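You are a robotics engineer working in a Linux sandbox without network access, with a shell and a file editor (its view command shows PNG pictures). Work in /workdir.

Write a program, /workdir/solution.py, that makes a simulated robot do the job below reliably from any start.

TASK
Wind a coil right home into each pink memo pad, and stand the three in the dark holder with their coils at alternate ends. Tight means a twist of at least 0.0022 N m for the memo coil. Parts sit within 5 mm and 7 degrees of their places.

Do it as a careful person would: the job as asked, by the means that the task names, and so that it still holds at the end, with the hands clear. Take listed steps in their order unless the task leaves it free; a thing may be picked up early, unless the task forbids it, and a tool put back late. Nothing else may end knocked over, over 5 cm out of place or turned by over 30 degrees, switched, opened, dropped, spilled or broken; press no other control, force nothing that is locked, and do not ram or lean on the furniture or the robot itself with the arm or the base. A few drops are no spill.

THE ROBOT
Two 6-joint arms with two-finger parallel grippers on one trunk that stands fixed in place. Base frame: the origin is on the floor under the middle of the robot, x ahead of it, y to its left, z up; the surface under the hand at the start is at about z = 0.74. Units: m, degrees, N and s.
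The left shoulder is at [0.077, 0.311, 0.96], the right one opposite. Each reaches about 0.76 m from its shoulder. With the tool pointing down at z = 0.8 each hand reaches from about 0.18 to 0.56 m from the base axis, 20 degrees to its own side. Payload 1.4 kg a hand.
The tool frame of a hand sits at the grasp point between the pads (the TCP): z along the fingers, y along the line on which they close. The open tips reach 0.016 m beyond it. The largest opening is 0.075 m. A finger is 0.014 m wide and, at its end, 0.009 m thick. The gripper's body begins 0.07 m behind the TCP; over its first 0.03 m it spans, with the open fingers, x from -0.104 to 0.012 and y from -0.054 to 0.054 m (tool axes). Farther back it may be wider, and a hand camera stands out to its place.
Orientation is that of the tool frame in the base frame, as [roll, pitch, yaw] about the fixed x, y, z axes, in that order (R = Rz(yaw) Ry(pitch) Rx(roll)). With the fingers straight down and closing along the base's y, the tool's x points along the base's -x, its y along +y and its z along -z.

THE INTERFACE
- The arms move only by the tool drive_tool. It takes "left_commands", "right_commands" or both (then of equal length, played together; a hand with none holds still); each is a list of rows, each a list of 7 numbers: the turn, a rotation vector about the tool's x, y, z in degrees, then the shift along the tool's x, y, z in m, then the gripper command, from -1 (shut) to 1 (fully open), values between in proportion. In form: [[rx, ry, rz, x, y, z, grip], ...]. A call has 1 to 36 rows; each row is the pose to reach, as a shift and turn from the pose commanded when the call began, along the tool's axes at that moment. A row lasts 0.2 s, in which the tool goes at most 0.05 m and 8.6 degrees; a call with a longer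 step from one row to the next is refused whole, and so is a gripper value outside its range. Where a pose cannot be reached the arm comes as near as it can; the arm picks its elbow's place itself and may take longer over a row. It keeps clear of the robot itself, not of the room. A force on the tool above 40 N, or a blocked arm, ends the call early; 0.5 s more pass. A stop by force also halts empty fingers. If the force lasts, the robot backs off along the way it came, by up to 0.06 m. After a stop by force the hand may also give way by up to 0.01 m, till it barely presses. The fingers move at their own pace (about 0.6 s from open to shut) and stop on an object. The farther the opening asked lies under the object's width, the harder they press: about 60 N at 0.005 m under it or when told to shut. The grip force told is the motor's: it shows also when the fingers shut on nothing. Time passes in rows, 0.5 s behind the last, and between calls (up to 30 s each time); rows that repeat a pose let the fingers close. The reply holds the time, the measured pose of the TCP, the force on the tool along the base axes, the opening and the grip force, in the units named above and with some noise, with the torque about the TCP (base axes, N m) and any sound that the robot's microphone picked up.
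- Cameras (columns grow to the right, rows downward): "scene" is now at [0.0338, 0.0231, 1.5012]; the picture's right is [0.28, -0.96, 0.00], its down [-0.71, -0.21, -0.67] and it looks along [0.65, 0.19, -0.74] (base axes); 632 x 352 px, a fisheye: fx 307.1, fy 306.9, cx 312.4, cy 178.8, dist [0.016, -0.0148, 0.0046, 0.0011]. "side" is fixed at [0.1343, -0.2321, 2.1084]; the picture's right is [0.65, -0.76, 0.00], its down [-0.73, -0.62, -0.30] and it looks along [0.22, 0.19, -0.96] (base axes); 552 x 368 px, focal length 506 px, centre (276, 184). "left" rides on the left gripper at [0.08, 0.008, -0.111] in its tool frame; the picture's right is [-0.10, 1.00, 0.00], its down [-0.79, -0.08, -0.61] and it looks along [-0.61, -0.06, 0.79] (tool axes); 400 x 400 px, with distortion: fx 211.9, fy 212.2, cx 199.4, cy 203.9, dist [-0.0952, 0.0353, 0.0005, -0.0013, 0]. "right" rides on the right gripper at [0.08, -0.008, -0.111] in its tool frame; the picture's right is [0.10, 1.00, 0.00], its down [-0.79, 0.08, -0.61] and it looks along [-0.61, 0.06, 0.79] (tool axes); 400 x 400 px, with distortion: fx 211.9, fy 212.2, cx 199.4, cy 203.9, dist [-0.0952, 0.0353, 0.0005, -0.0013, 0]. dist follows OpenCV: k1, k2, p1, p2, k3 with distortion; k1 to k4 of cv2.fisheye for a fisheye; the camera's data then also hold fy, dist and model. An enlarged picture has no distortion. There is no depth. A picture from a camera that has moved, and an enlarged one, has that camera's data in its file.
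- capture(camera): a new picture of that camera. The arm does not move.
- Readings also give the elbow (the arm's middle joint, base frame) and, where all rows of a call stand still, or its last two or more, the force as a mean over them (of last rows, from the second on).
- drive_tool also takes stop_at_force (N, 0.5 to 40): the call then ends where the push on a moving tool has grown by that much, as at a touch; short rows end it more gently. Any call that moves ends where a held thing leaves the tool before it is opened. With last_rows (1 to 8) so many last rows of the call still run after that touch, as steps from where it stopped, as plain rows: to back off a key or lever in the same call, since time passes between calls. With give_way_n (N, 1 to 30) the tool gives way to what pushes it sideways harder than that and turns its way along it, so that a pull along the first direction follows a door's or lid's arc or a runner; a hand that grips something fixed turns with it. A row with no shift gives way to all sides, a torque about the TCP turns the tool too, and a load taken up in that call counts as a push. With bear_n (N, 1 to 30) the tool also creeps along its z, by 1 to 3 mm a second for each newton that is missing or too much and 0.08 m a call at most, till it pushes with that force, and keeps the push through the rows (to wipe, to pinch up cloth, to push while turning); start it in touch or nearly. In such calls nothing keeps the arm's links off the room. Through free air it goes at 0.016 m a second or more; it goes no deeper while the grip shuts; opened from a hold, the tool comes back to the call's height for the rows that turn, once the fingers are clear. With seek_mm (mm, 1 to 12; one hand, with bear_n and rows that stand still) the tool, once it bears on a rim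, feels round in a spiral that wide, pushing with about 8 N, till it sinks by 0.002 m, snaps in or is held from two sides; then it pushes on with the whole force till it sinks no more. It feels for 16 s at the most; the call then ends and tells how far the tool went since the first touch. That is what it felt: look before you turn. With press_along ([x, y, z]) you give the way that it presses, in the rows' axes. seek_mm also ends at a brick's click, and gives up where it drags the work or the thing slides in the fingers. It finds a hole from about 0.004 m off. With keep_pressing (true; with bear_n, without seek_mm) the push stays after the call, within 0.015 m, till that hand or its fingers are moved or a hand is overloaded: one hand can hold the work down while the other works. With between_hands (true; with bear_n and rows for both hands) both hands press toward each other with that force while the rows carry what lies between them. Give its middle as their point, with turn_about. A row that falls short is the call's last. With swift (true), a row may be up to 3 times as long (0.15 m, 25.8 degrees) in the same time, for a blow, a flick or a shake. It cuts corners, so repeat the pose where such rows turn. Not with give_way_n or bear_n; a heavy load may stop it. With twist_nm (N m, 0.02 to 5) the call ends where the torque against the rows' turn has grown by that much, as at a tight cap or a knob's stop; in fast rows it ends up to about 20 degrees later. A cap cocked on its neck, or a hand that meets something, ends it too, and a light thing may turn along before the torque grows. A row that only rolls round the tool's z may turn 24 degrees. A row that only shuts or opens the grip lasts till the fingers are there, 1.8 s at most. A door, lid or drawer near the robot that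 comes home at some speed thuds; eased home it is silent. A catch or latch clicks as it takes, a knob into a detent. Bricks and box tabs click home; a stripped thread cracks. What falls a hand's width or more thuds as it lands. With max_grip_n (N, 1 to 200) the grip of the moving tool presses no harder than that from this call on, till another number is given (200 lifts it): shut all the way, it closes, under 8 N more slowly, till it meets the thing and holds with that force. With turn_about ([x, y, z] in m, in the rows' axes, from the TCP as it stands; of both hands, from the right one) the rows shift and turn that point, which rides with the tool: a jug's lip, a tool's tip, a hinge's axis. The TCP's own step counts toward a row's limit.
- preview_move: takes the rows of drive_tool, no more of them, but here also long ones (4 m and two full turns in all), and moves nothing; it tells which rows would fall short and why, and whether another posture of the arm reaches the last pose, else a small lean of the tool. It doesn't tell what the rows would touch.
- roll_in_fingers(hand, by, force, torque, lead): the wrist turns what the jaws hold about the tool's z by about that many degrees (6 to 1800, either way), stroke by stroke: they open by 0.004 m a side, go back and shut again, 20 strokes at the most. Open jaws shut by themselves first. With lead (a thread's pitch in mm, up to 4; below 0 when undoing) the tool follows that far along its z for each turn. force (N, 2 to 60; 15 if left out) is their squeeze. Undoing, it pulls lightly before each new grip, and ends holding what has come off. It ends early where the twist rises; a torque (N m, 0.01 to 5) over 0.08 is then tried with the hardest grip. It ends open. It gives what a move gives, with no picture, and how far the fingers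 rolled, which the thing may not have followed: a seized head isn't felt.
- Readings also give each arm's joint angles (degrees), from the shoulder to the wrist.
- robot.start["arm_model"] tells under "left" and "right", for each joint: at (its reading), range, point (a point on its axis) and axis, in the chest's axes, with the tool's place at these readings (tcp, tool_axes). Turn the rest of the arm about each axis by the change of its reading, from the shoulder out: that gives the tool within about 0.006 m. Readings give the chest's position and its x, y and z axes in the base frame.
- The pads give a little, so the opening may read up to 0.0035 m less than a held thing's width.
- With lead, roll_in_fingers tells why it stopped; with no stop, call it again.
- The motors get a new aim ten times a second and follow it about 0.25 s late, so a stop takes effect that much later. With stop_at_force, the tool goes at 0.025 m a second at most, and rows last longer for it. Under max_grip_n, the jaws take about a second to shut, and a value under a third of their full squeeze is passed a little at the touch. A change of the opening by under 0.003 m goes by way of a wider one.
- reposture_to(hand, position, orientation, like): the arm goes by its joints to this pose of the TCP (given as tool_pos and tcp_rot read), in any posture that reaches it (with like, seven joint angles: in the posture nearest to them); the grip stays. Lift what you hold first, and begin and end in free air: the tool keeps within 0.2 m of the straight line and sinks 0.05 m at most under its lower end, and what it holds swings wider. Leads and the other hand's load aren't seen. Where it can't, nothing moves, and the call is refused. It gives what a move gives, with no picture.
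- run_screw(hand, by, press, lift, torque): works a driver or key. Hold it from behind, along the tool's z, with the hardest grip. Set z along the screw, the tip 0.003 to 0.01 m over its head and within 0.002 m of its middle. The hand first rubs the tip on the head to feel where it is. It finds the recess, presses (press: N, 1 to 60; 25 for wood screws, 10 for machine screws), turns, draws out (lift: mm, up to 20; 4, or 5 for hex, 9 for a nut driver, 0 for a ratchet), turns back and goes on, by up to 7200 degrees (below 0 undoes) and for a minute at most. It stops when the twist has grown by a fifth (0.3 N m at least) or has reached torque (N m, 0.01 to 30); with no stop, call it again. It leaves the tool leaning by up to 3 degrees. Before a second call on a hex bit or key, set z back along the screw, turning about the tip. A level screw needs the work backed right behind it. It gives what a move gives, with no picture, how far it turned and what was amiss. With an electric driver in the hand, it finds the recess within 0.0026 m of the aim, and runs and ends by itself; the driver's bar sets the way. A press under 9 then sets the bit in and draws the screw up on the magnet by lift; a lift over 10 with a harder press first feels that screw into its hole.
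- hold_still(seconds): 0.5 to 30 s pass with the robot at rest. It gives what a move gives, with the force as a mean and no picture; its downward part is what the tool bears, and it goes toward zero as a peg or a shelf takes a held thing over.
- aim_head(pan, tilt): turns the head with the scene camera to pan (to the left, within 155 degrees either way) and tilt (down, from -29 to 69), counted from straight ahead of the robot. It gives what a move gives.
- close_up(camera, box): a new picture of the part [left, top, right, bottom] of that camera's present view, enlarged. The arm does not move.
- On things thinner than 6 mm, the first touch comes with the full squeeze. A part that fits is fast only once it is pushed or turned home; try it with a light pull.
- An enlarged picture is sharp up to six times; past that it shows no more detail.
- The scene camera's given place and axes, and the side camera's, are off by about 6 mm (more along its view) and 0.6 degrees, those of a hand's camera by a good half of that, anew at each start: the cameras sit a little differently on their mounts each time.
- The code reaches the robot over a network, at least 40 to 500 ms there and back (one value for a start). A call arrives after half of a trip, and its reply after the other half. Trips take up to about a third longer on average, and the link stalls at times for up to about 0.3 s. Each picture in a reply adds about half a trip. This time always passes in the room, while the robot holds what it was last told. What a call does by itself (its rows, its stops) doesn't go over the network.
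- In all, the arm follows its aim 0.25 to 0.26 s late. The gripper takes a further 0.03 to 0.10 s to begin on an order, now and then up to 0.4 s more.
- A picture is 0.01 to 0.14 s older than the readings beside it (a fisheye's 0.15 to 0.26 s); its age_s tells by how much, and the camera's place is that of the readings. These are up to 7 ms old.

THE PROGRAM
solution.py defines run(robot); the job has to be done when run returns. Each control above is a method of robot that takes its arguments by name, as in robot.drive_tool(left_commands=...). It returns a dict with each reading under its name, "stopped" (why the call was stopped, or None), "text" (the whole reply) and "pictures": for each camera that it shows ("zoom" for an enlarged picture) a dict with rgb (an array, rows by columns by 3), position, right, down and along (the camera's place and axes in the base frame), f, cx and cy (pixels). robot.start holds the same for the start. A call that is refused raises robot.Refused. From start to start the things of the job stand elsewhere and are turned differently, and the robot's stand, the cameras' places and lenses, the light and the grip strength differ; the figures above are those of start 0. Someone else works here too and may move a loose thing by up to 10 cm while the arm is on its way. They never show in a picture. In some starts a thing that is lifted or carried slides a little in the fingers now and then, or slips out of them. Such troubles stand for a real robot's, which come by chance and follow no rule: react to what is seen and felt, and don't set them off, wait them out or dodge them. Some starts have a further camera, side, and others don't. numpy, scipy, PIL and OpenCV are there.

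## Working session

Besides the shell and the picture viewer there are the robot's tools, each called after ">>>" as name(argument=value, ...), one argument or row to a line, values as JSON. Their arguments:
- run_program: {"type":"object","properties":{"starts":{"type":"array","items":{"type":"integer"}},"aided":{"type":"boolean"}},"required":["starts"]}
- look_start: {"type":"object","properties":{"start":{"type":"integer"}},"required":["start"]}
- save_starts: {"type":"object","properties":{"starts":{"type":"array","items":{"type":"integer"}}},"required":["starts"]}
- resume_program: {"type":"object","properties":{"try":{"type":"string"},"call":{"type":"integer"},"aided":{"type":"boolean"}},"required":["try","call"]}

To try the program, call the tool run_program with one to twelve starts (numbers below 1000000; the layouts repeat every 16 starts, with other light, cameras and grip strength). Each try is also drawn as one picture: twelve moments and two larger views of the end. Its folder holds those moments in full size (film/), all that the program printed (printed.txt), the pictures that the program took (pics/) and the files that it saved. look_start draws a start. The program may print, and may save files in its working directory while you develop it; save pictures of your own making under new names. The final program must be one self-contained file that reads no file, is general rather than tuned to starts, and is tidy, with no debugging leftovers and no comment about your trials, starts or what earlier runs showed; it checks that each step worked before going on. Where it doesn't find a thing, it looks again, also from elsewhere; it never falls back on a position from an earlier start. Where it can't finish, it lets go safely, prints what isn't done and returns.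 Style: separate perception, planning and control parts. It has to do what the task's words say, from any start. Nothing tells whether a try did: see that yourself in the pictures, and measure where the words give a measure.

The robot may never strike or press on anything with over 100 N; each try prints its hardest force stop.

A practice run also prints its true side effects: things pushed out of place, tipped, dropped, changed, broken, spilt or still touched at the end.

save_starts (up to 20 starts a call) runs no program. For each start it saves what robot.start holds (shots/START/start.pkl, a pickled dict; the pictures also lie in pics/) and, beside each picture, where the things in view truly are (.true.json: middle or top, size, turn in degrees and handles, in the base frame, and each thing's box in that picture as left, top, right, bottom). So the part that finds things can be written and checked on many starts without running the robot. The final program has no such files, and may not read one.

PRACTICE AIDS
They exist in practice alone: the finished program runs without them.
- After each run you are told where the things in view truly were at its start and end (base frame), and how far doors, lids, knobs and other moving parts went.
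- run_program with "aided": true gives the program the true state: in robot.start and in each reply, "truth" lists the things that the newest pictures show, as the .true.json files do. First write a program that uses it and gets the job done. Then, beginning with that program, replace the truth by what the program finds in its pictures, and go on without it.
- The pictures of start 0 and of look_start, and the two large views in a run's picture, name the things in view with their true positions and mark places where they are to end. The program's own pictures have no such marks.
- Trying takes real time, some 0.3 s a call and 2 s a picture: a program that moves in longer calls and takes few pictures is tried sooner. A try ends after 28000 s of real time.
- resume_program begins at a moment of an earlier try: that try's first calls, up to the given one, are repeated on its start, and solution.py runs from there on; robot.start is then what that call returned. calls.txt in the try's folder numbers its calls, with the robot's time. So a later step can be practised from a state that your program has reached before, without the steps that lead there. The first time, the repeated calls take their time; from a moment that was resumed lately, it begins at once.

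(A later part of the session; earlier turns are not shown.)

```bash
cd /workdir; ls -R runs/003_start0; cat runs/003_start0/calls.txt
```

```text
runs/003_start0:
calls.txt
coil2.png
film
film.png
holder.png
pics
printed.txt
rack.png
rack2.png
sheet.png
sheet2.png
solution.py

runs/003_start0/film:
00_0s.png
01_0s.png
02_0s.png
03_0s.png
04_0s.png
05_0s.png
06_2s.png
07_2s.png
08_2s.png
09_2s.png
10_2s.png
11_2s.png

runs/003_start0/pics:
000_left.json
000_left.png
000_right.json
000_right.png
000_scene.json
000_scene.png
000_side.json
000_side.png
001_zoom.json
001_zoom.png
002_zoom.json
002_zoom.png
003_zoom.json
003_zoom.png
004_zoom.json
004_zoom.png
005_zoom.json
005_zoom.png
006_zoom.json
006_zoom.png
1 0.1 s close_up
2 0.4 s close_up
3 0.6 s close_up
4 0.9 s close_up
5 1.2 s close_up
6 1.7 s close_up
```

View /workdir/runs/003_start0/film.png

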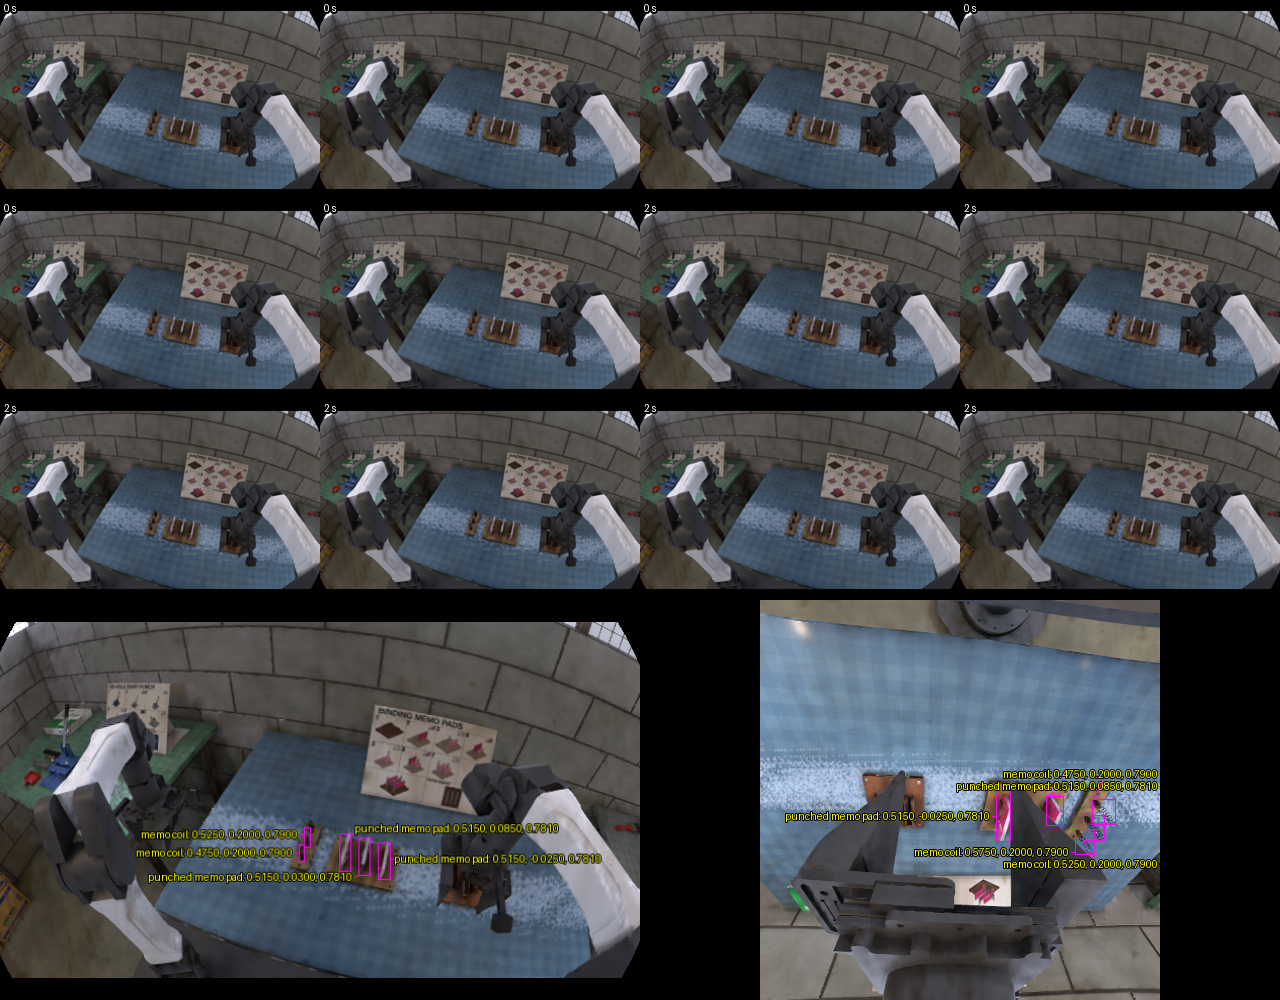

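View /workdir/runs/003_start0/sheet2.png

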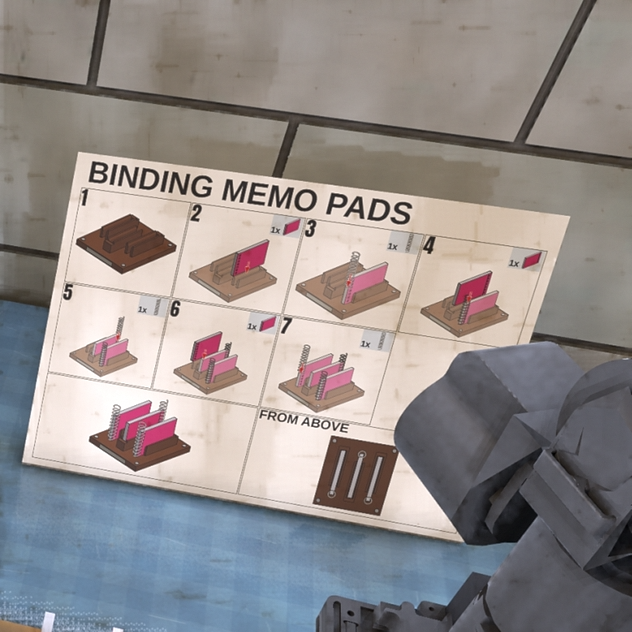

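View /workdir/runs/003_start0/rack2.png

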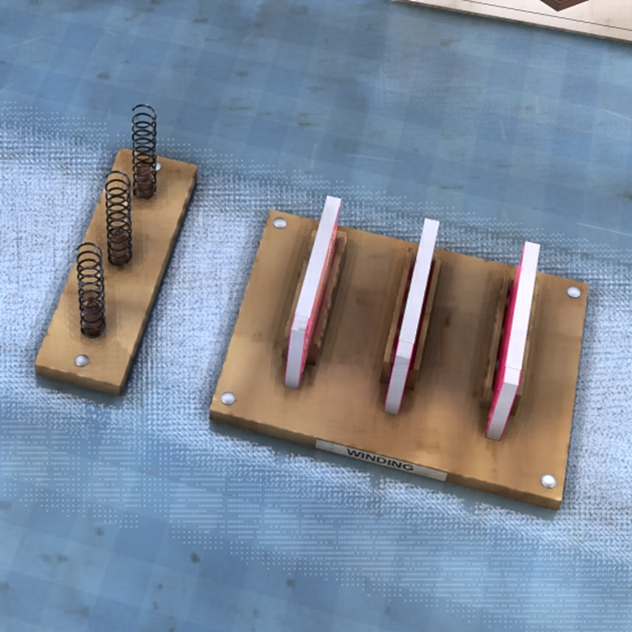

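View /workdir/runs/003_start0/rack.png

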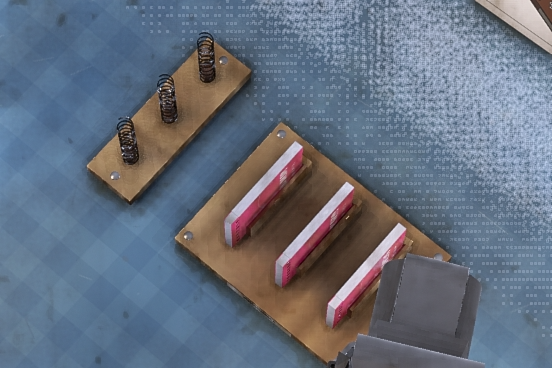

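View /workdir/runs/003_start0/holder.png

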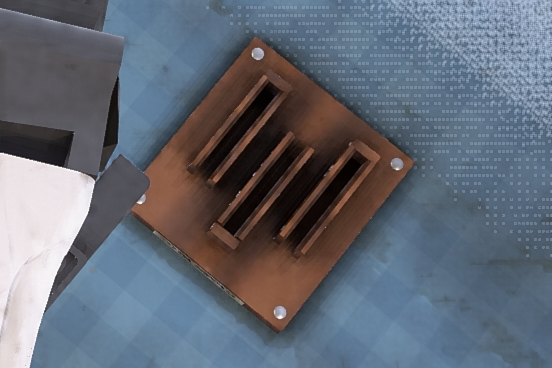

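View /workdir/runs/003_start0/coil2.png

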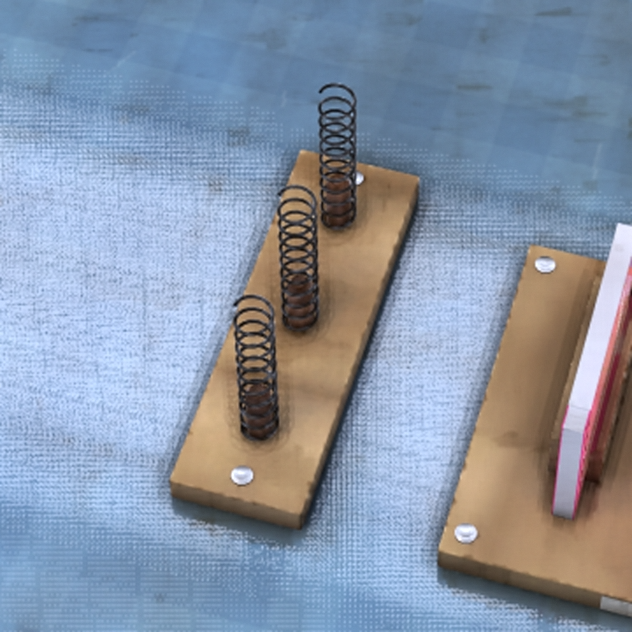

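```bash
cd /workdir; cat > solution.py <<'EOF'
import numpy as np
from PIL import Image
from scipy.spatial.transform import Rotation as Rot
def run(robot):
    def z(cam, box, name):
        r = robot.close_up(camera=cam, box=box)
        p = r['pictures']['zoom']
        print(name, {k:(v if k!='rgb' else v.shape) for k,v in p.items() if k in ('f','cx','cy','rgb')})
        Image.fromarray(p['rgb']).save(name+'.png')
    z('scene',[365,90,425,150],'s1')
    z('scene',[415,95,475,155],'s2')
    z('scene',[358,125,418,185],'s3')
    z('scene',[410,135,470,195],'s4')
    z('scene',[445,100,500,155],'s5')
    z('scene',[330,205,390,265],'pads')
    z('side',[260,130,325,195],'pads_side')
    r=robot.capture(camera='right')
    print(r.keys()); print(r['text'])
    r=robot.drive_tool(right_commands=[[0,0,0,0,0,0,1]]*2)
    print(r.keys()); print(r['text']); print(r['pictures'].keys())
    r=robot.preview_move(right_commands=[[0,0,0,-0.2,0.15,0.2,1]])
    print(r)
    r=robot.preview_move(left_commands=[[0,0,0,-0.3,-0.25,0.18,1]])
    print(r)
    r=robot.hold_still(seconds=0.5)
    print(r.keys()); print(r['text']); print(r['pictures'].keys())
    print([a for a in dir(robot) if not a.startswith('_')])
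EOF
```

```text
(no output)
```

>>> run_program(
  starts=[0],
  aided=true,
)

```text
start 0: the program ran to its end; ended at 4 s after 12 calls; force stops 0; side effects: none; picture: runs/004_start0/film.png
truly, at the start (base frame, m): punched memo pad middle [0.515, -0.025, 0.781], turned 0.0 degrees; punched memo pad middle [0.515, 0.03, 0.781], turned 0.0 degrees; punched memo pad middle [0.515, 0.085, 0.781], turned 0.0 degrees; memo coil middle [0.475, 0.2, 0.79], turned -90.0 degrees; memo coil middle [0.525, 0.2, 0.79], turned -90.0 degrees; memo coil middle [0.575, 0.2, 0.79], turned -90.0 degrees
truly, at the end (base frame, m): punched memo pad middle [0.515, -0.025, 0.781], turned 0.0 degrees; punched memo pad middle [0.515, 0.03, 0.781], turned 0.0 degrees; punched memo pad middle [0.515, 0.085, 0.781], turned 0.0 degrees; memo coil middle [0.475, 0.2, 0.79], turned -90.0 degrees; memo coil middle [0.525, 0.2, 0.79], turned -90.0 degrees; memo coil middle [0.575, 0.2, 0.79], turned -90.0 degrees
ose from here; it does with the tool turned by [11.0, -11.0, 0.0] degrees about the base axes)', 'left hand would fall short': 'row 1 (row 1: joint 4 at its end (1 is at the shoulder); short by 0.039 m and 0.0 degrees; no clear posture reaches the last pose from here; it does with the tool turned by [11.0, -11.0, 0.0] degrees about the base axes)', 'truth': [{'name': 'punched memo pad', 'centre': [0.515, -0.025, 0.781], 'size': [0.09, 0.008, 0.058], 'yaw': 0.0, 'tilt': 0, 'foot_top_z': [0.752, 0.81]}, {'name': 'punched memo pad', 'centre': [0.515, 0.03, 0.781], 'size': [0.09, 0.008, 0.058], 'yaw': 0.0, 'tilt': 0, 'foot_top_z': [0.752, 0.81]}, {'name': 'punched memo pad', 'centre': [0.515, 0.085, 0.781], 'size': [0.09, 0.008, 0.058], 'yaw':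 0.0, 'tilt': 0, 'foot_top_z': [0.752, 0.81]}, {'name': 'memo coil', 'centre': [0.475, 0.2, 0.79], 'size': [0.015, 0.015, 0.076], 'yaw': -90.0, 'tilt': 0, 'foot_top_z': [0.752, 0.828]}, {'name': 'memo coil', 'centre': [0.525, 0.2, 0.79], 'size': [0.015, 0.015, 0.076], 'yaw': -90.0, 'tilt': 0, 'foot_top_z': [0.752, 0.828]}, {'name': 'memo coil', 'centre': [0.575, 0.2, 0.79], 'size': [0.015, 0.015, 0.076], 'yaw': -90.0, 'tilt': 0, 'foot_top_z': [0.752, 0.828]}], 'pictures': {}}
dict_keys(['stopped', 'text', 'time_s', 'left_tool_pos', 'left_tcp_rot', 'left_ft_force', 'left_mean force', 'left_torque', 'left_finger_gap', 'left_grasp_force', 'left_joint angles', 'left_elbow', 'right_tool_pos', 'right_tcp_rot', 'right_ft_force', 'right_mean force', 'right_torque', 'right_finger_gap', 'right_grasp_force', 'right_joint angles', 'right_elbow', 'chest position', 'chest axes', 'head pan, tilt', 'truth', 'pictures'])
time_s: 4.5
left_tool_pos: [0.2626, 0.4629, 1.009]
left_tcp_rot: [179.4, 0.0, -179.9]
left_ft_force: [-0.3, 0.2, 0.3]
left_mean force: [0.04, -0.2, -0.1]
left_torque: [-0.02, -0.01, 0.02]
left_finger_gap: 0.075
left_grasp_force: 0.0
left_joint angles: [-33.2, 5.1, 0.0, 92.7, 81.9, 90.5, -33.1]
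left_elbow: [0.0966, 0.3275, 1.2207]
right_tool_pos: [0.2953, -0.1553, 1.0275]
right_tcp_rot: [179.7, -0.1, -179.9]
right_ft_force: [-0.8, -0.2, -0.6]
right_mean force: [0.14, -0.02, -0.06]
right_torque: [0.02, 0.0, -0.01]
right_finger_gap: 0.0748
right_grasp_force: 0.0
right_joint angles: [27.3, 10.2, 0.0, 82.6, 87.2, 89.7, 27.2]
right_elbow: [0.1188, -0.2712, 1.2218]
chest position: [-0.0, -0.0001, 0.96]
chest axes: [[1.0, 0.0, 0.0], [0.0, 1.0, 0.0], [0.0, 0.0, 1.0]]
head pan, tilt: [16.2, 47.6]
dict_keys([])
['Refused', 'start']
```

```bash
cd /workdir; cut -c1-420 runs/004_start0/printed.txt | head -70; cat > mont.py <<'EOF'
import sys
from PIL import Image, ImageDraw
# usage: mont.py out cols size files...
out,cols,size=sys.argv[1],int(sys.argv[2]),int(sys.argv[3]); fs=sys.argv[4:]
rows=(len(fs)+cols-1)//cols
W=Image.new('RGB',(cols*size,rows*size))
for i,f in enumerate(fs):
    im=Image.open(f).convert('RGB'); s=size/max(im.size); im=im.resize((int(im.size[0]*s),int(im.size[1]*s)),Image.LANCZOS)
    ImageDraw.Draw(im).text((3,3),f.split('/')[-1],fill=(255,255,0))
    W.paste(im,((i%cols)*size,(i//cols)*size))
W.save(out)
EOF
cd runs/004_start0; python3 ../../mont.py ../../pics/m.png 3 632 s1.png s2.png s5.png s3.png s4.png pads.png
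```

```text
s1 {'f': 2357.6, 'cx': -353.6, 'cy': 795.1, 'rgb': (632, 632, 3)}
s2 {'f': 2357.6, 'cx': -799.7, 'cy': 775.1, 'rgb': (632, 632, 3)}
s3 {'f': 2357.6, 'cx': -286.2, 'cy': 508.1, 'rgb': (632, 632, 3)}
s4 {'f': 2357.6, 'cx': -738.6, 'cy': 433.3, 'rgb': (632, 632, 3)}
s5 {'f': 2357.6, 'cx': -1069.3, 'cy': 767.7, 'rgb': (632, 632, 3)}
pads {'f': 2357.6, 'cx': -64.4, 'cy': -132.4, 'rgb': (632, 632, 3)}
pads_side {'f': 2862.1, 'cx': 182.6, 'cy': 305.7, 'rgb': (368, 552, 3)}
dict_keys(['stopped', 'text', 'taken', 'truth', 'pictures'])
taken
dict_keys(['stopped', 'text', 'time_s', 'left_tool_pos', 'left_tcp_rot', 'left_ft_force', 'left_mean force', 'left_torque', 'left_finger_gap', 'left_grasp_force', 'left_joint angles', 'left_elbow', 'right_tool_pos', 'right_tcp_rot', 'right_ft_force', 'right_mean force', 'right_torque', 'right_finger_gap', 'right_grasp_force', 'right_joint angles', 'right_elbow', "right joints allow a turn about the tool's z of", 'che
time_s: 3.3
left_tool_pos: [0.2626, 0.4629, 1.009]
left_tcp_rot: [179.4, 0.0, -179.9]
left_ft_force: [0.0, 0.0, 0.2]
left_mean force: [-0.05, 0.12, 0.03]
left_torque: [0.01, -0.01, 0.0]
left_finger_gap: 0.075
left_grasp_force: 0.0
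left_joint angles: [-33.2, 5.1, 0.0, 92.7, 81.9, 90.5, -33.1]
left_elbow: [0.0966, 0.3275, 1.2207]
right_tool_pos: [0.2953, -0.1553, 1.0275]
right_tcp_rot: [179.7, -0.1, -179.9]
right_ft_force: [-0.2, 0.4, 1.0]
right_mean force: [0.0, 0.03, -0.33]
right_torque: [0.0, 0.03, -0.01]
right_finger_gap: 0.0748
right_grasp_force: 0.1
right_joint angles: [27.3, 10.2, 0.0, 82.6, 87.2, 89.7, 27.2]
right_elbow: [0.1188, -0.2712, 1.2218]
right joints allow a turn about the tool's z of: [90.0, -150.0]
chest position: [-0.0, -0.0001, 0.96]
chest axes: [[1.0, 0.0, 0.0], [0.0, 1.0, 0.0], [0.0, 0.0, 1.0]]
head pan, tilt: [16.2, 47.6]
dict_keys([])
{'stopped': None, 'text': 'right hand would fall short: row 1 (row 1: joint 4 at its end (1 is at the shoulder); short by 0.066 m and 0.0 degrees; no clear posture reaches the last pose from here; it does with the tool turned by [11.0, -11.0, 0.0] degrees about the base axes)', 'right hand would fall short': 'row 1 (row 1: joint 4 at its end (1 is at the shoulder); short by 0.066 m and 0.0 degrees; no clear posture r
{'stopped': None, 'text': 'left hand would fall short: row 1 (row 1: joint 4 at its end (1 is at the shoulder); short by 0.039 m and 0.0 degrees; no clear posture reaches the last pose from here; it does with the tool turned by [11.0, -11.0, 0.0] degrees about the base axes)', 'left hand would fall short': 'row 1 (row 1: joint 4 at its end (1 is at the shoulder); short by 0.039 m and 0.0 degrees; no clear posture rea
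dict_keys(['stopped', 'text', 'time_s', 'left_tool_pos', 'left_tcp_rot', 'left_ft_force', 'left_mean force', 'left_torque', 'left_finger_gap', 'left_grasp_force', 'left_joint angles', 'left_elbow', 'right_tool_pos', 'right_tcp_rot', 'right_ft_force', 'right_mean force', 'right_torque', 'right_finger_gap', 'right_grasp_force', 'right_joint angles', 'right_elbow', 'chest position', 'chest axes', 'head pan, tilt', 'trut
time_s: 4.5
left_tool_pos: [0.2626, 0.4629, 1.009]
left_tcp_rot: [179.4, 0.0, -179.9]
left_ft_force: [-0.3, 0.2, 0.3]
left_mean force: [0.04, -0.2, -0.1]
left_torque: [-0.02, -0.01, 0.02]
left_finger_gap: 0.075
left_grasp_force: 0.0
left_joint angles: [-33.2, 5.1, 0.0, 92.7, 81.9, 90.5, -33.1]
left_elbow: [0.0966, 0.3275, 1.2207]
right_tool_pos: [0.2953, -0.1553, 1.0275]
right_tcp_rot: [179.7, -0.1, -179.9]
right_ft_force: [-0.8, -0.2, -0.6]
right_mean force: [0.14, -0.02, -0.06]
right_torque: [0.02, 0.0, -0.01]
right_finger_gap: 0.0748
right_grasp_force: 0.0
right_joint angles: [27.3, 10.2, 0.0, 82.6, 87.2, 89.7, 27.2]
right_elbow: [0.1188, -0.2712, 1.2218]
chest position: [-0.0, -0.0001, 0.96]
chest axes: [[1.0, 0.0, 0.0], [0.0, 1.0, 0.0], [0.0, 0.0, 1.0]]
head pan, tilt: [16.2, 47.6]
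dict_keys([])
['Refused', 'start']
```

View /workdir/pics/m.png

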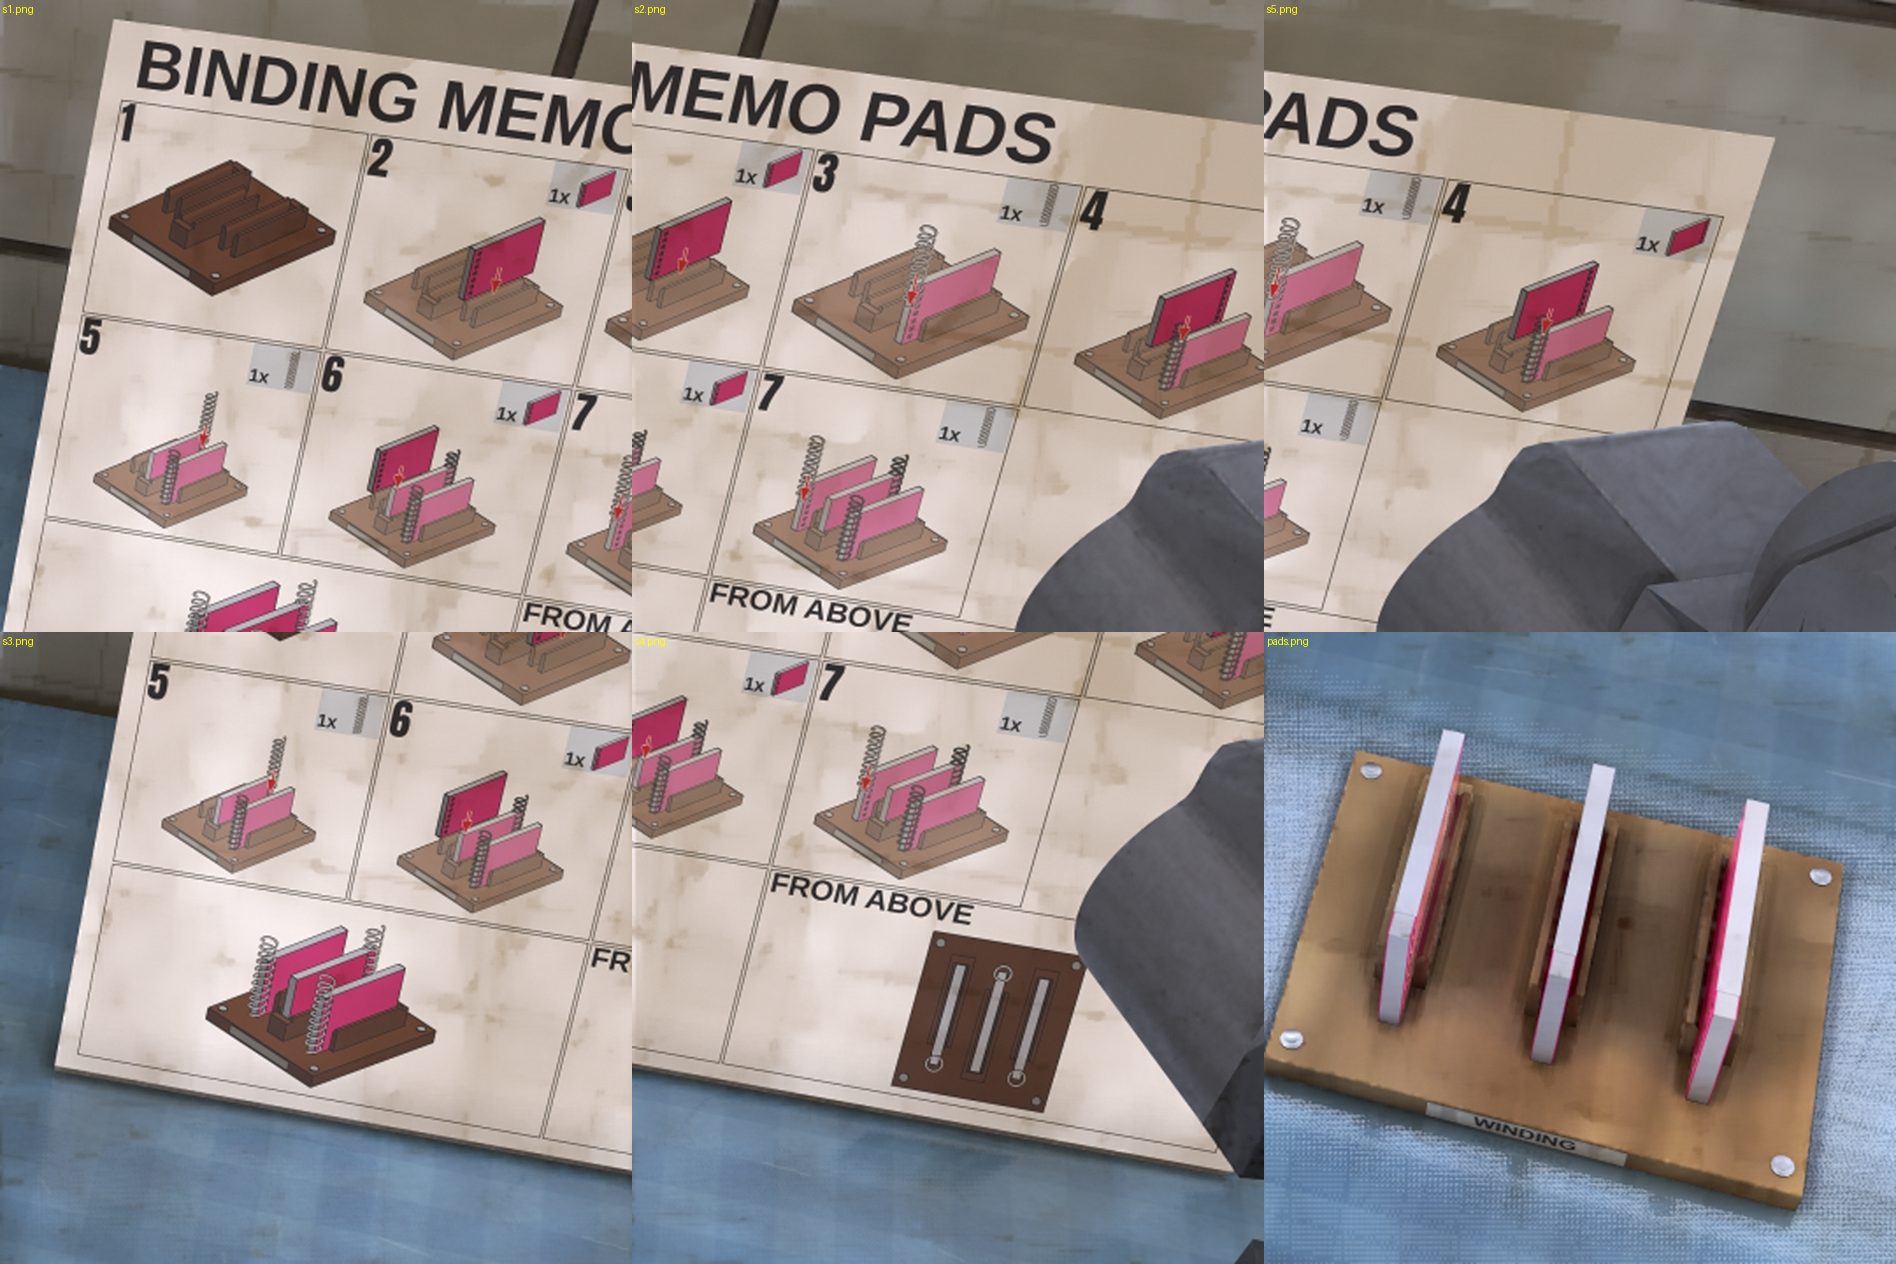

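```bash
cd /workdir; cat > kin.py <<'EOF'
import numpy as np, pickle
from scipy.spatial.transform import Rotation as Rot
from scipy.optimize import least_squares
d=pickle.load(open('shots/0/start.pkl','rb'))
J=[0,1,3,4,5,6]
def fk(h,q):
    m=d['arm_model'][h]
    R=np.eye(3);t=np.zeros(3)
    for k,j in enumerate(J):
        a=np.array(m['axis'][j]);a/=np.linalg.norm(a);p=np.array(m['point'][j])
        Rj=Rot.from_rotvec(a*np.radians(q[k]-m['at'][j])).as_matrix()
        t=t+R@(p-Rj@p);R=R@Rj
    return R@np.array(m['tcp'])+t+np.array(d['chest position']), R@np.array(m['tool_axes']).T
def ik(h,p,R,q0=None):
    m=d['arm_model'][h]
    q0=np.array(m['at'])[J] if q0 is None else q0
    def f(q):
        pp,RR=fk(h,q)
        return np.r_[(pp-p)*10,Rot.from_matrix(RR@R.T).as_rotvec()]
    s=least_squares(f,q0)
    return s.x,s.cost
DOWN=np.diag([-1.,1,-1])
if __name__=='__main__':
    for h,sy in(('left',1),('right',-1)):
      print(h)
      for z in (0.78,0.80,0.83,0.86,0.89,0.92,0.95,1.0):
        out=[]
        for r in np.arange(0.2,0.62,0.04):
            q,c=ik(h,np.array([0.06+r,0.3*sy,z]),DOWN)
            out.append('%5.0f'%q[3] if c<1e-6 else '    -')
        print(z,' '.join(out))
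    print(np.arange(0.2,0.62,0.04))
    print(ik('left',np.array([0.06+0.45,0.3,0.88]),DOWN))
EOF
python3 kin.py
```

```text
left
0.78    25    29    33    37    43    50    58    72     -     -     -
0.8    31    33    37    41    46    53    61    76     -     -     -
0.83    39    41    43    47    52    58    67    86     -     -     -
0.86    47    48    50    53    58    64    72     -     -     -     -
0.89    54    55    57    59    64    70    79     -     -     -     -
0.92    62    62    63    66    70    76    88     -     -     -     -
0.95    69    69    70    72    77    83     -     -     -     -     -
1.0    80    80    81    84    89    99     -     -     -     -     -
right
0.78    25    29    33    37    43    49    58    72     -     -     -
0.8    31    33    37    41    46    53    61    76     -     -     -
0.83    39    41    43    47    52    58    67    86     -     -     -
0.86    47    48    50    53    58    64    72     -     -     -     -
0.89    54    55    57    59    64    70    79     -     -     -     -
0.92    62    62    63    66    70    76    88     -     -     -     -
0.95    69    69    70    72    77    83     -     -     -     -     -
1.0    80    80    81    84    89    99     -     -     -     -     -
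[0.2  0.24 0.28 0.32 0.36 0.4  0.44 0.48 0.52 0.56 0.6 ]
(array([-1.04305437e-02,  5.73737820e+01,  4.23038112e+01,  8.03336683e+01,
        9.00039532e+01, -5.16945420e-03]), np.float64(3.4059862321092916e-17))
```

```bash
cd /workdir; cat > lib.py <<'EOF'
import numpy as np, pickle, cv2
from PIL import Image
from scipy.spatial.transform import Rotation as Rot
np.set_printoptions(precision=4, suppress=True, linewidth=200)
DOWN=np.diag([-1.,1,-1])
def Rz(a): return Rot.from_euler('z',a,degrees=True).as_matrix()
def Ry(a): return Rot.from_euler('y',a,degrees=True).as_matrix()
def Rx(a): return Rot.from_euler('x',a,degrees=True).as_matrix()
def tool(yaw,pitch,roll=0):
    "pitch>0: fingers lean outward (+x at yaw 0)"
    return Rz(yaw)@Rx(roll)@Ry(-pitch)@DOWN
def rv(R): return Rot.from_matrix(R).as_rotvec(degrees=True)
def Rv(v): return Rot.from_rotvec(v,degrees=True).as_matrix()
class Bot:
    def __init__(s,robot):
        s.r=robot; s.last=robot.start; s.log=[]; s.n=0
        s.cmd={h:s.pose(h) for h in('left','right')}
        s.grip={'left':1.,'right':1.}
    def pose(s,h):
        return np.array(s.last[h+'_tool_pos']),Rot.from_euler('xyz',s.last[h+'_tcp_rot'],degrees=True).as_matrix()
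    def note(s,r,tag=''):
        if 'left_tool_pos' in r: s.last=r
        s.log.append((tag,{k:v for k,v in r.items() if k!='pictures'},{h:(c[0].copy(),c[1].copy()) for h,c in s.cmd.items()}))
        return r
    def path(s,h,poses,grip=None,tag='',**kw):
        for i in range(0,len(poses),36):
            p0,R0=s.cmd[h]; rows=[]
            for P in poses[i:i+36]:
                p,R=P[:2]
                g=P[2] if len(P)>2 else (s.grip[h] if grip is None else grip)
                rows.append([*map(float,rv(R0.T@R)),*map(float,R0.T@(p-p0)),float(g)])
            r=s.r.drive_tool(**{h+'_commands':rows},**kw)
            s.cmd[h]=(np.array(p,float),R); s.grip[h]=g
            s.note(r,tag)
            if r['stopped']:
                print('STOPPED',r['stopped']); s.cmd[h]=s.pose(h); break
        return r
    def move(s,h,p,R=None,grip=None,step=0.03,ang=8,hold=1,**kw):
        p0,R0=s.cmd[h]; p=np.array(p,float); R=R0 if R is None else R
        w=rv(R@R0.T)
        n=int(max(1,np.ceil(np.linalg.norm(p-p0)/step),np.ceil(np.linalg.norm(w)/ang)))
        poses=[(p0+(p-p0)*k/n,Rv(w*k/n)@R0) for k in range(1,n+1)]
        return s.path(h,poses+[poses[-1]]*hold,grip,**kw)
    def setgrip(s,h,g,n=1,**kw):
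        return s.path(h,[s.cmd[h]]*n,g,**kw)
    def show(s,h,tag=''):
        p,R=s.pose(h);pc,Rc=s.cmd[h];L=s.last
        print(tag,h,'t',L['time_s'],'p',p,'d(mm)',np.round((p-pc)*1e3,1),'dR',np.round(rv(R@Rc.T),1),'q',L[h+'_joint angles'],'F',L[h+'_ft_force'],'T',L[h+'_torque'],'gap',L[h+'_finger_gap'],L[h+'_grasp_force'],{k:v for k,v in L.items() if 'sound' in k or 'short' in k})
    def pic(s,cam,name,box=None):
        r=s.r.capture(camera=cam) if box is None else s.r.close_up(camera=cam,box=[int(v) for v in box])
        p=r['pictures'][cam if box is None else 'zoom']
        Image.fromarray(p['rgb']).save(name+'.png')
        pickle.dump(dict(pic={k:v for k,v in p.items() if k!='rgb'},state={k:v for k,v in s.last.items() if k!='pictures'},cmd=s.cmd,truth=r.get('truth'),box=box,cam=cam),open(name+'.pkl','wb'))
        s.truth=r.get('truth')
        return p
    def save(s):
        pickle.dump(s.log,open('log.pkl','wb'))
EOF
cat > e1.py <<'EOF'
def run(robot):
    b=Bot(robot)
    try:
        h='left'
        b.move(h,[0.40,0.30,0.93],tool(0,15)); b.show(h)
        b.pic(h,'a0')
        b.move(h,[0.425,0.35,0.88],tool(0,15)); b.show(h)
        b.pic(h,'a1'); b.pic(h,'a1z',[100,80,300,280])
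        b.move(h,[0.425,0.235,0.88],tool(0,15)); b.show(h)
        b.pic(h,'a2'); b.pic(h,'a2z',[100,80,300,280])
        b.move(h,[0.425,0.235,0.86],tool(-60,15)); b.show(h)
        b.pic(h,'a3'); b.pic(h,'a3z',[130,100,270,240])
        b.move(h,[0.425,0.235,0.86],tool(-100,15)); b.show(h)
        b.pic(h,'a4'); b.pic(h,'a4z',[130,100,270,240])
        b.setgrip(h,-0.6,3); b.show(h)
        b.pic(h,'a5'); b.pic(h,'a5z',[130,130,270,270])
        b.move(h,[0.425,0.235,0.86],tool(-10,15))
        b.move(h,[0.425,0.235,0.86],tool(80,15)); b.show(h)
        b.pic(h,'a6'); b.pic(h,'a6z',[130,100,270,240])
        b.pic('scene','a6s')
        b.pic('side','a6d')
        h='right'
        b.move(h,[0.42,-0.07,0.88],tool(0,15)); b.show(h)
        b.pic(h,'b0'); b.pic(h,'b0z',[100,80,300,280])
    finally: b.save()
EOF
cat lib.py e1.py > solution.py
```

```text
(no output)
```

>>> run_program(
  starts=[10],
)

```text
start 10: the program ran to its end; ended at 32 s after 26 calls; force stops 0; side effects: none; picture: runs/005_start10/film.png
truly, at the start (base frame, m): punched memo pad middle [0.465, 0.125, 0.781], turned 0.0 degrees; punched memo pad middle [0.465, 0.18, 0.781], turned 0.0 degrees; punched memo pad middle [0.465, 0.235, 0.781], turned 0.0 degrees; memo coil middle [0.425, 0.35, 0.79], turned -90.0 degrees; memo coil middle [0.475, 0.35, 0.79], turned -90.0 degrees; memo coil middle [0.525, 0.35, 0.79], turned -90.0 degrees
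truly, at the end (base frame, m): punched memo pad middle [0.465, 0.125, 0.781], turned 0.0 degrees; punched memo pad middle [0.465, 0.18, 0.781], turned 0.0 degrees; punched memo pad middle [0.465, 0.235, 0.781], turned 0.0 degrees; memo coil middle [0.525, 0.35, 0.79], turned -90.0 degrees; leaflet middle [0.765, -0.017, 0.873], turned -103.0 degrees
 left t 3.2 p [0.3986 0.2995 0.9306] d(mm) [-1.4 -0.5  0.6] dR [-0.2  0.1 -0.3] q [0.0, 11.2, 0.0, 102.7, 51.2, 89.7, -0.2] F [-1.0, 0.3, -0.7] T [0.02, -0.02, -0.07] gap 0.0751 0.1 {}
 left t 5.4 p [0.4241 0.3501 0.8817] d(mm) [-0.9  0.1  1.7] dR [0.1 0.2 0.1] q [-7.8, 20.1, 0.0, 102.8, 42.4, 88.2, -7.4] F [-0.9, 0.4, -0.3] T [0.04, 0.05, 0.03] gap 0.0751 0.1 {}
 left t 8.3 p [0.425  0.2337 0.8795] d(mm) [ 0.  -1.3 -0.5] dR [-0.2  0.  -0.3] q [10.2, 20.7, 0.0, 102.5, 41.9, 92.4, 9.7] F [-0.7, 0.2, 0.7] T [-0.03, 0.0, -0.02] gap 0.0751 0.0 {}
 left t 12.0 p [0.4264 0.2351 0.8603] d(mm) [1.4 0.1 0.3] dR [ 0.1 -0.4  0.3] q [10.1, 23.3, 0.0, 103.1, 43.4, 78.8, -48.7] F [-0.4, 0.2, 0.6] T [-0.03, 0.01, 0.02] gap 0.0751 0.1 {}
 left t 15.4 p [0.4261 0.2348 0.8608] d(mm) [ 1.1 -0.2  0.8] dR [ 0.2 -0.2  0.3] q [10.1, 25.9, 0.0, 98.9, 54.9, 75.2, -89.6] F [0.8, 0.4, -0.1] T [-0.01, 0.01, 0.01] gap 0.0751 0.0 {}
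 left t 18.3 p [0.4252 0.2352 0.8601] d(mm) [0.2 0.2 0.1] dR [ 0.2 -0.1 -0.1] q [10.1, 25.9, 0.0, 99.1, 54.9, 75.2, -90.0] F [-0.7, 0.5, 0.6] T [0.02, -0.05, 0.04] gap 0.0149 0.0 {}
 left t 26.3 p [0.4246 0.2345 0.8604] d(mm) [-0.4 -0.5  0.4] dR [-0.3 -0.4 -0.2] q [10.2, 25.5, 0.0, 99.7, 54.4, 104.8, 90.0] F [-1.7, 0.7, -0.3] T [0.01, -0.01, -0.04] gap 0.0149 0.2 {}
 right t 30.8 p [ 0.419  -0.0698  0.8819] d(mm) [-1.   0.2  1.9] dR [ 0.2 -0.  -0.1] q [32.6, 32.8, 0.0, 83.7, 50.6, 97.9, 31.9] F [0.5, -0.6, 0.6] T [0.0, 0.04, 0.0] gap 0.075 0.0 {}
```

```bash
cd /workdir/runs/005_start10; python3 ../../mont.py ../../pics/m.png 4 480 a0.png a1.png a1z.png a2z.png a3z.png a4z.png a5.png a5z.png a6z.png a6s.png b0.png b0z.png
```

```text
(no output)
```

View /workdir/pics/m.png

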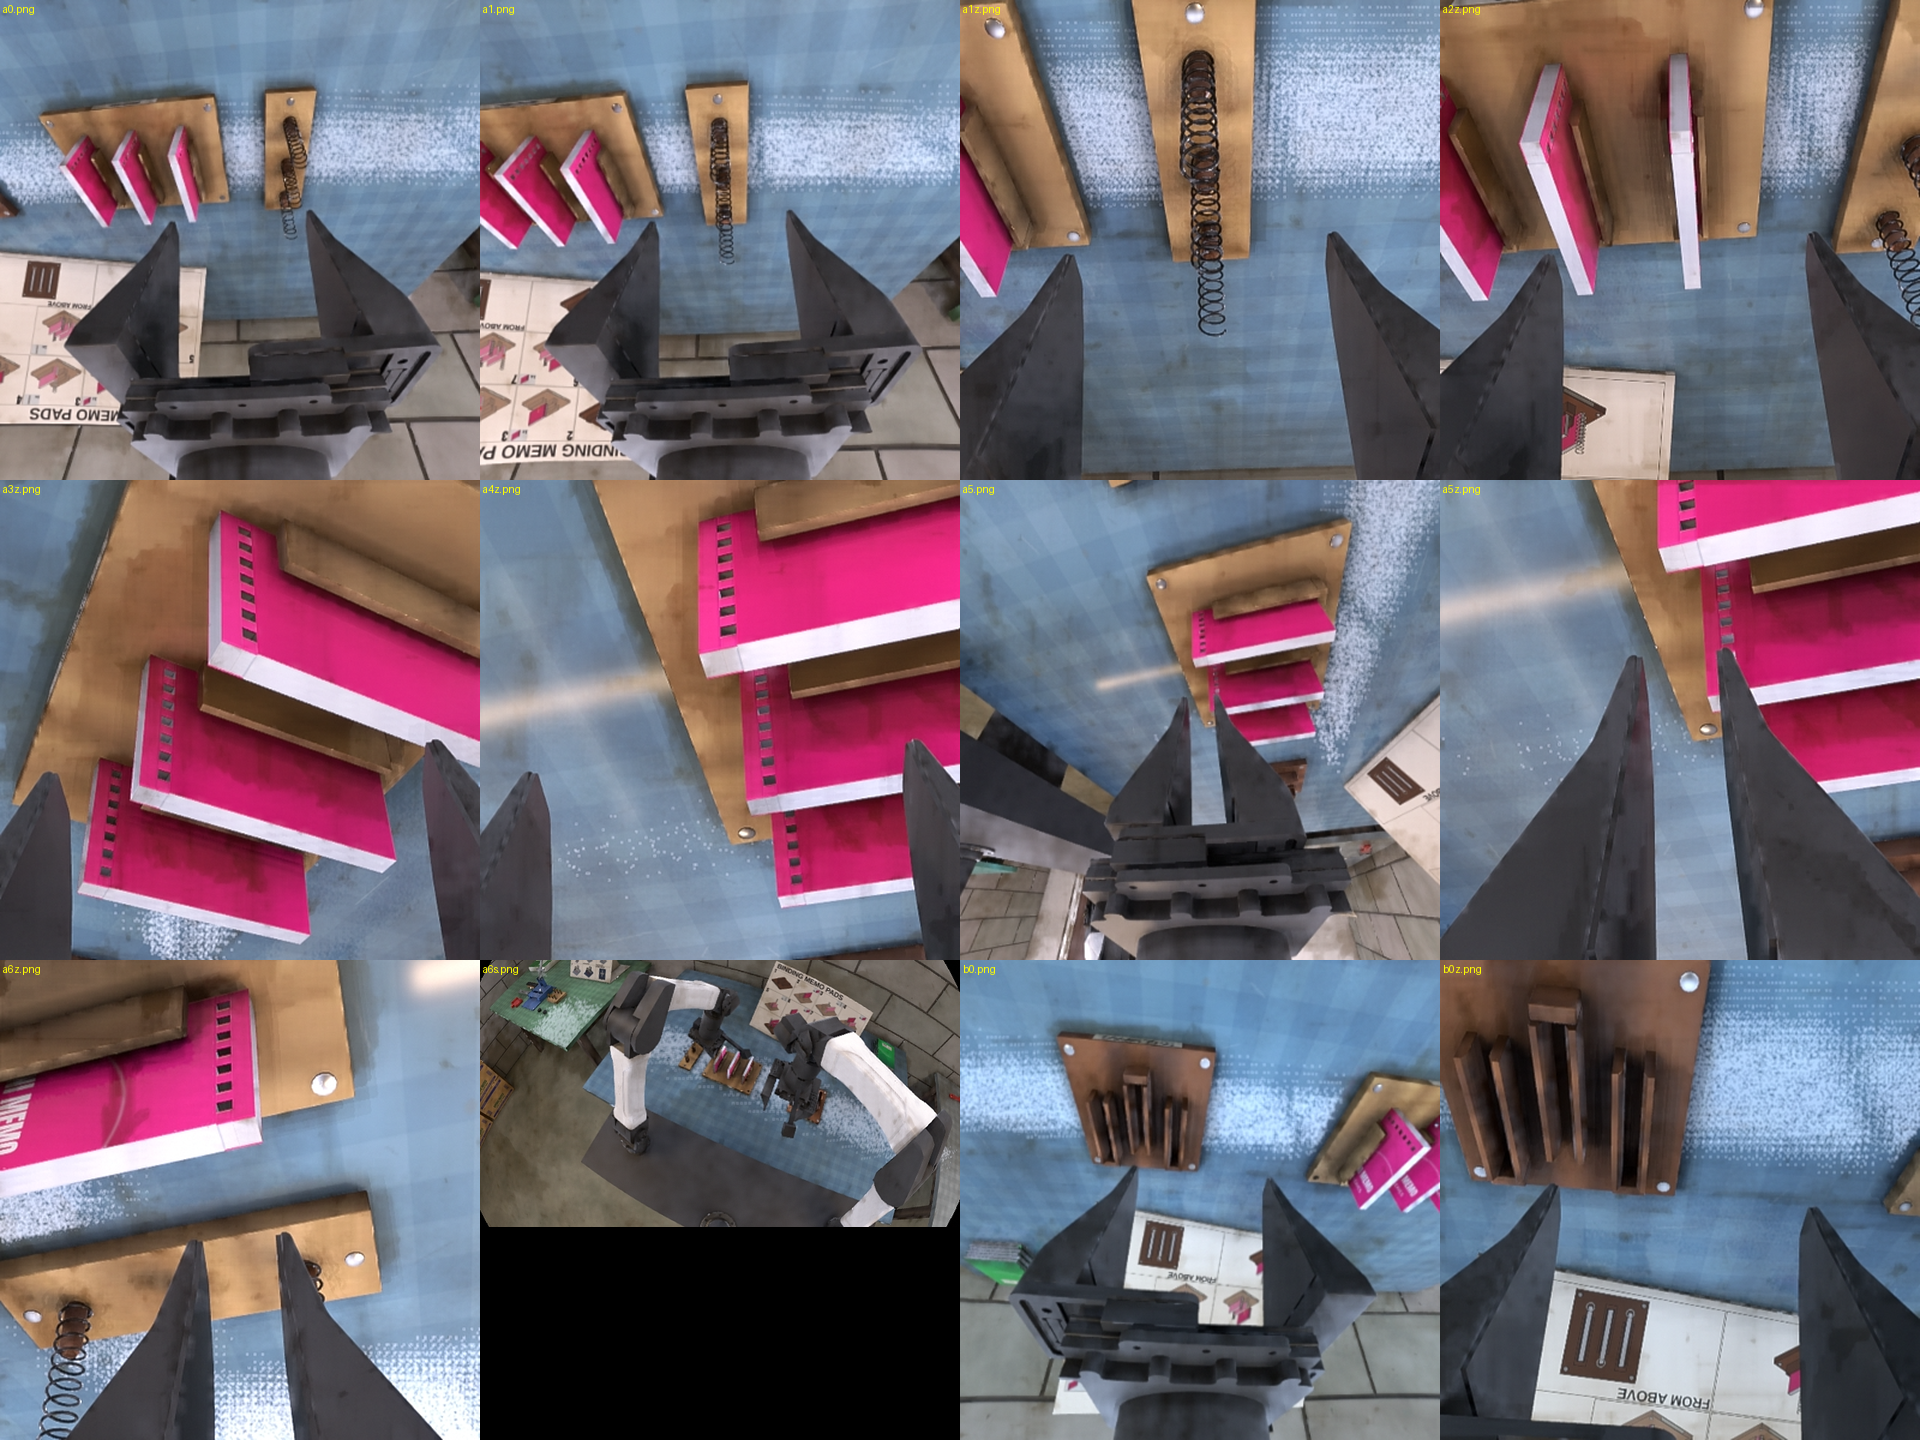

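```bash
cd /workdir/runs/005_start10; python3 ../../mont.py ../../pics/m.png 2 800 a4z.png a6z.png; python3 -c "
from PIL import Image
print(Image.open('a4z.png').size)
import pickle
print(pickle.load(open('a4z.pkl','rb'))['pic'])
"
```

```text
(400, 400)
{'position': array([0.4507, 0.3381, 0.9472]), 'right': array([ 0.9649, -0.2611,  0.0264]), 'down': array([-0.1793, -0.5825,  0.7928]), 'along': array([-0.1916, -0.7698, -0.6089]), 'f': 586.5, 'cx': 197.7, 'cy': 297.7, 'age_s': 0.027}
```

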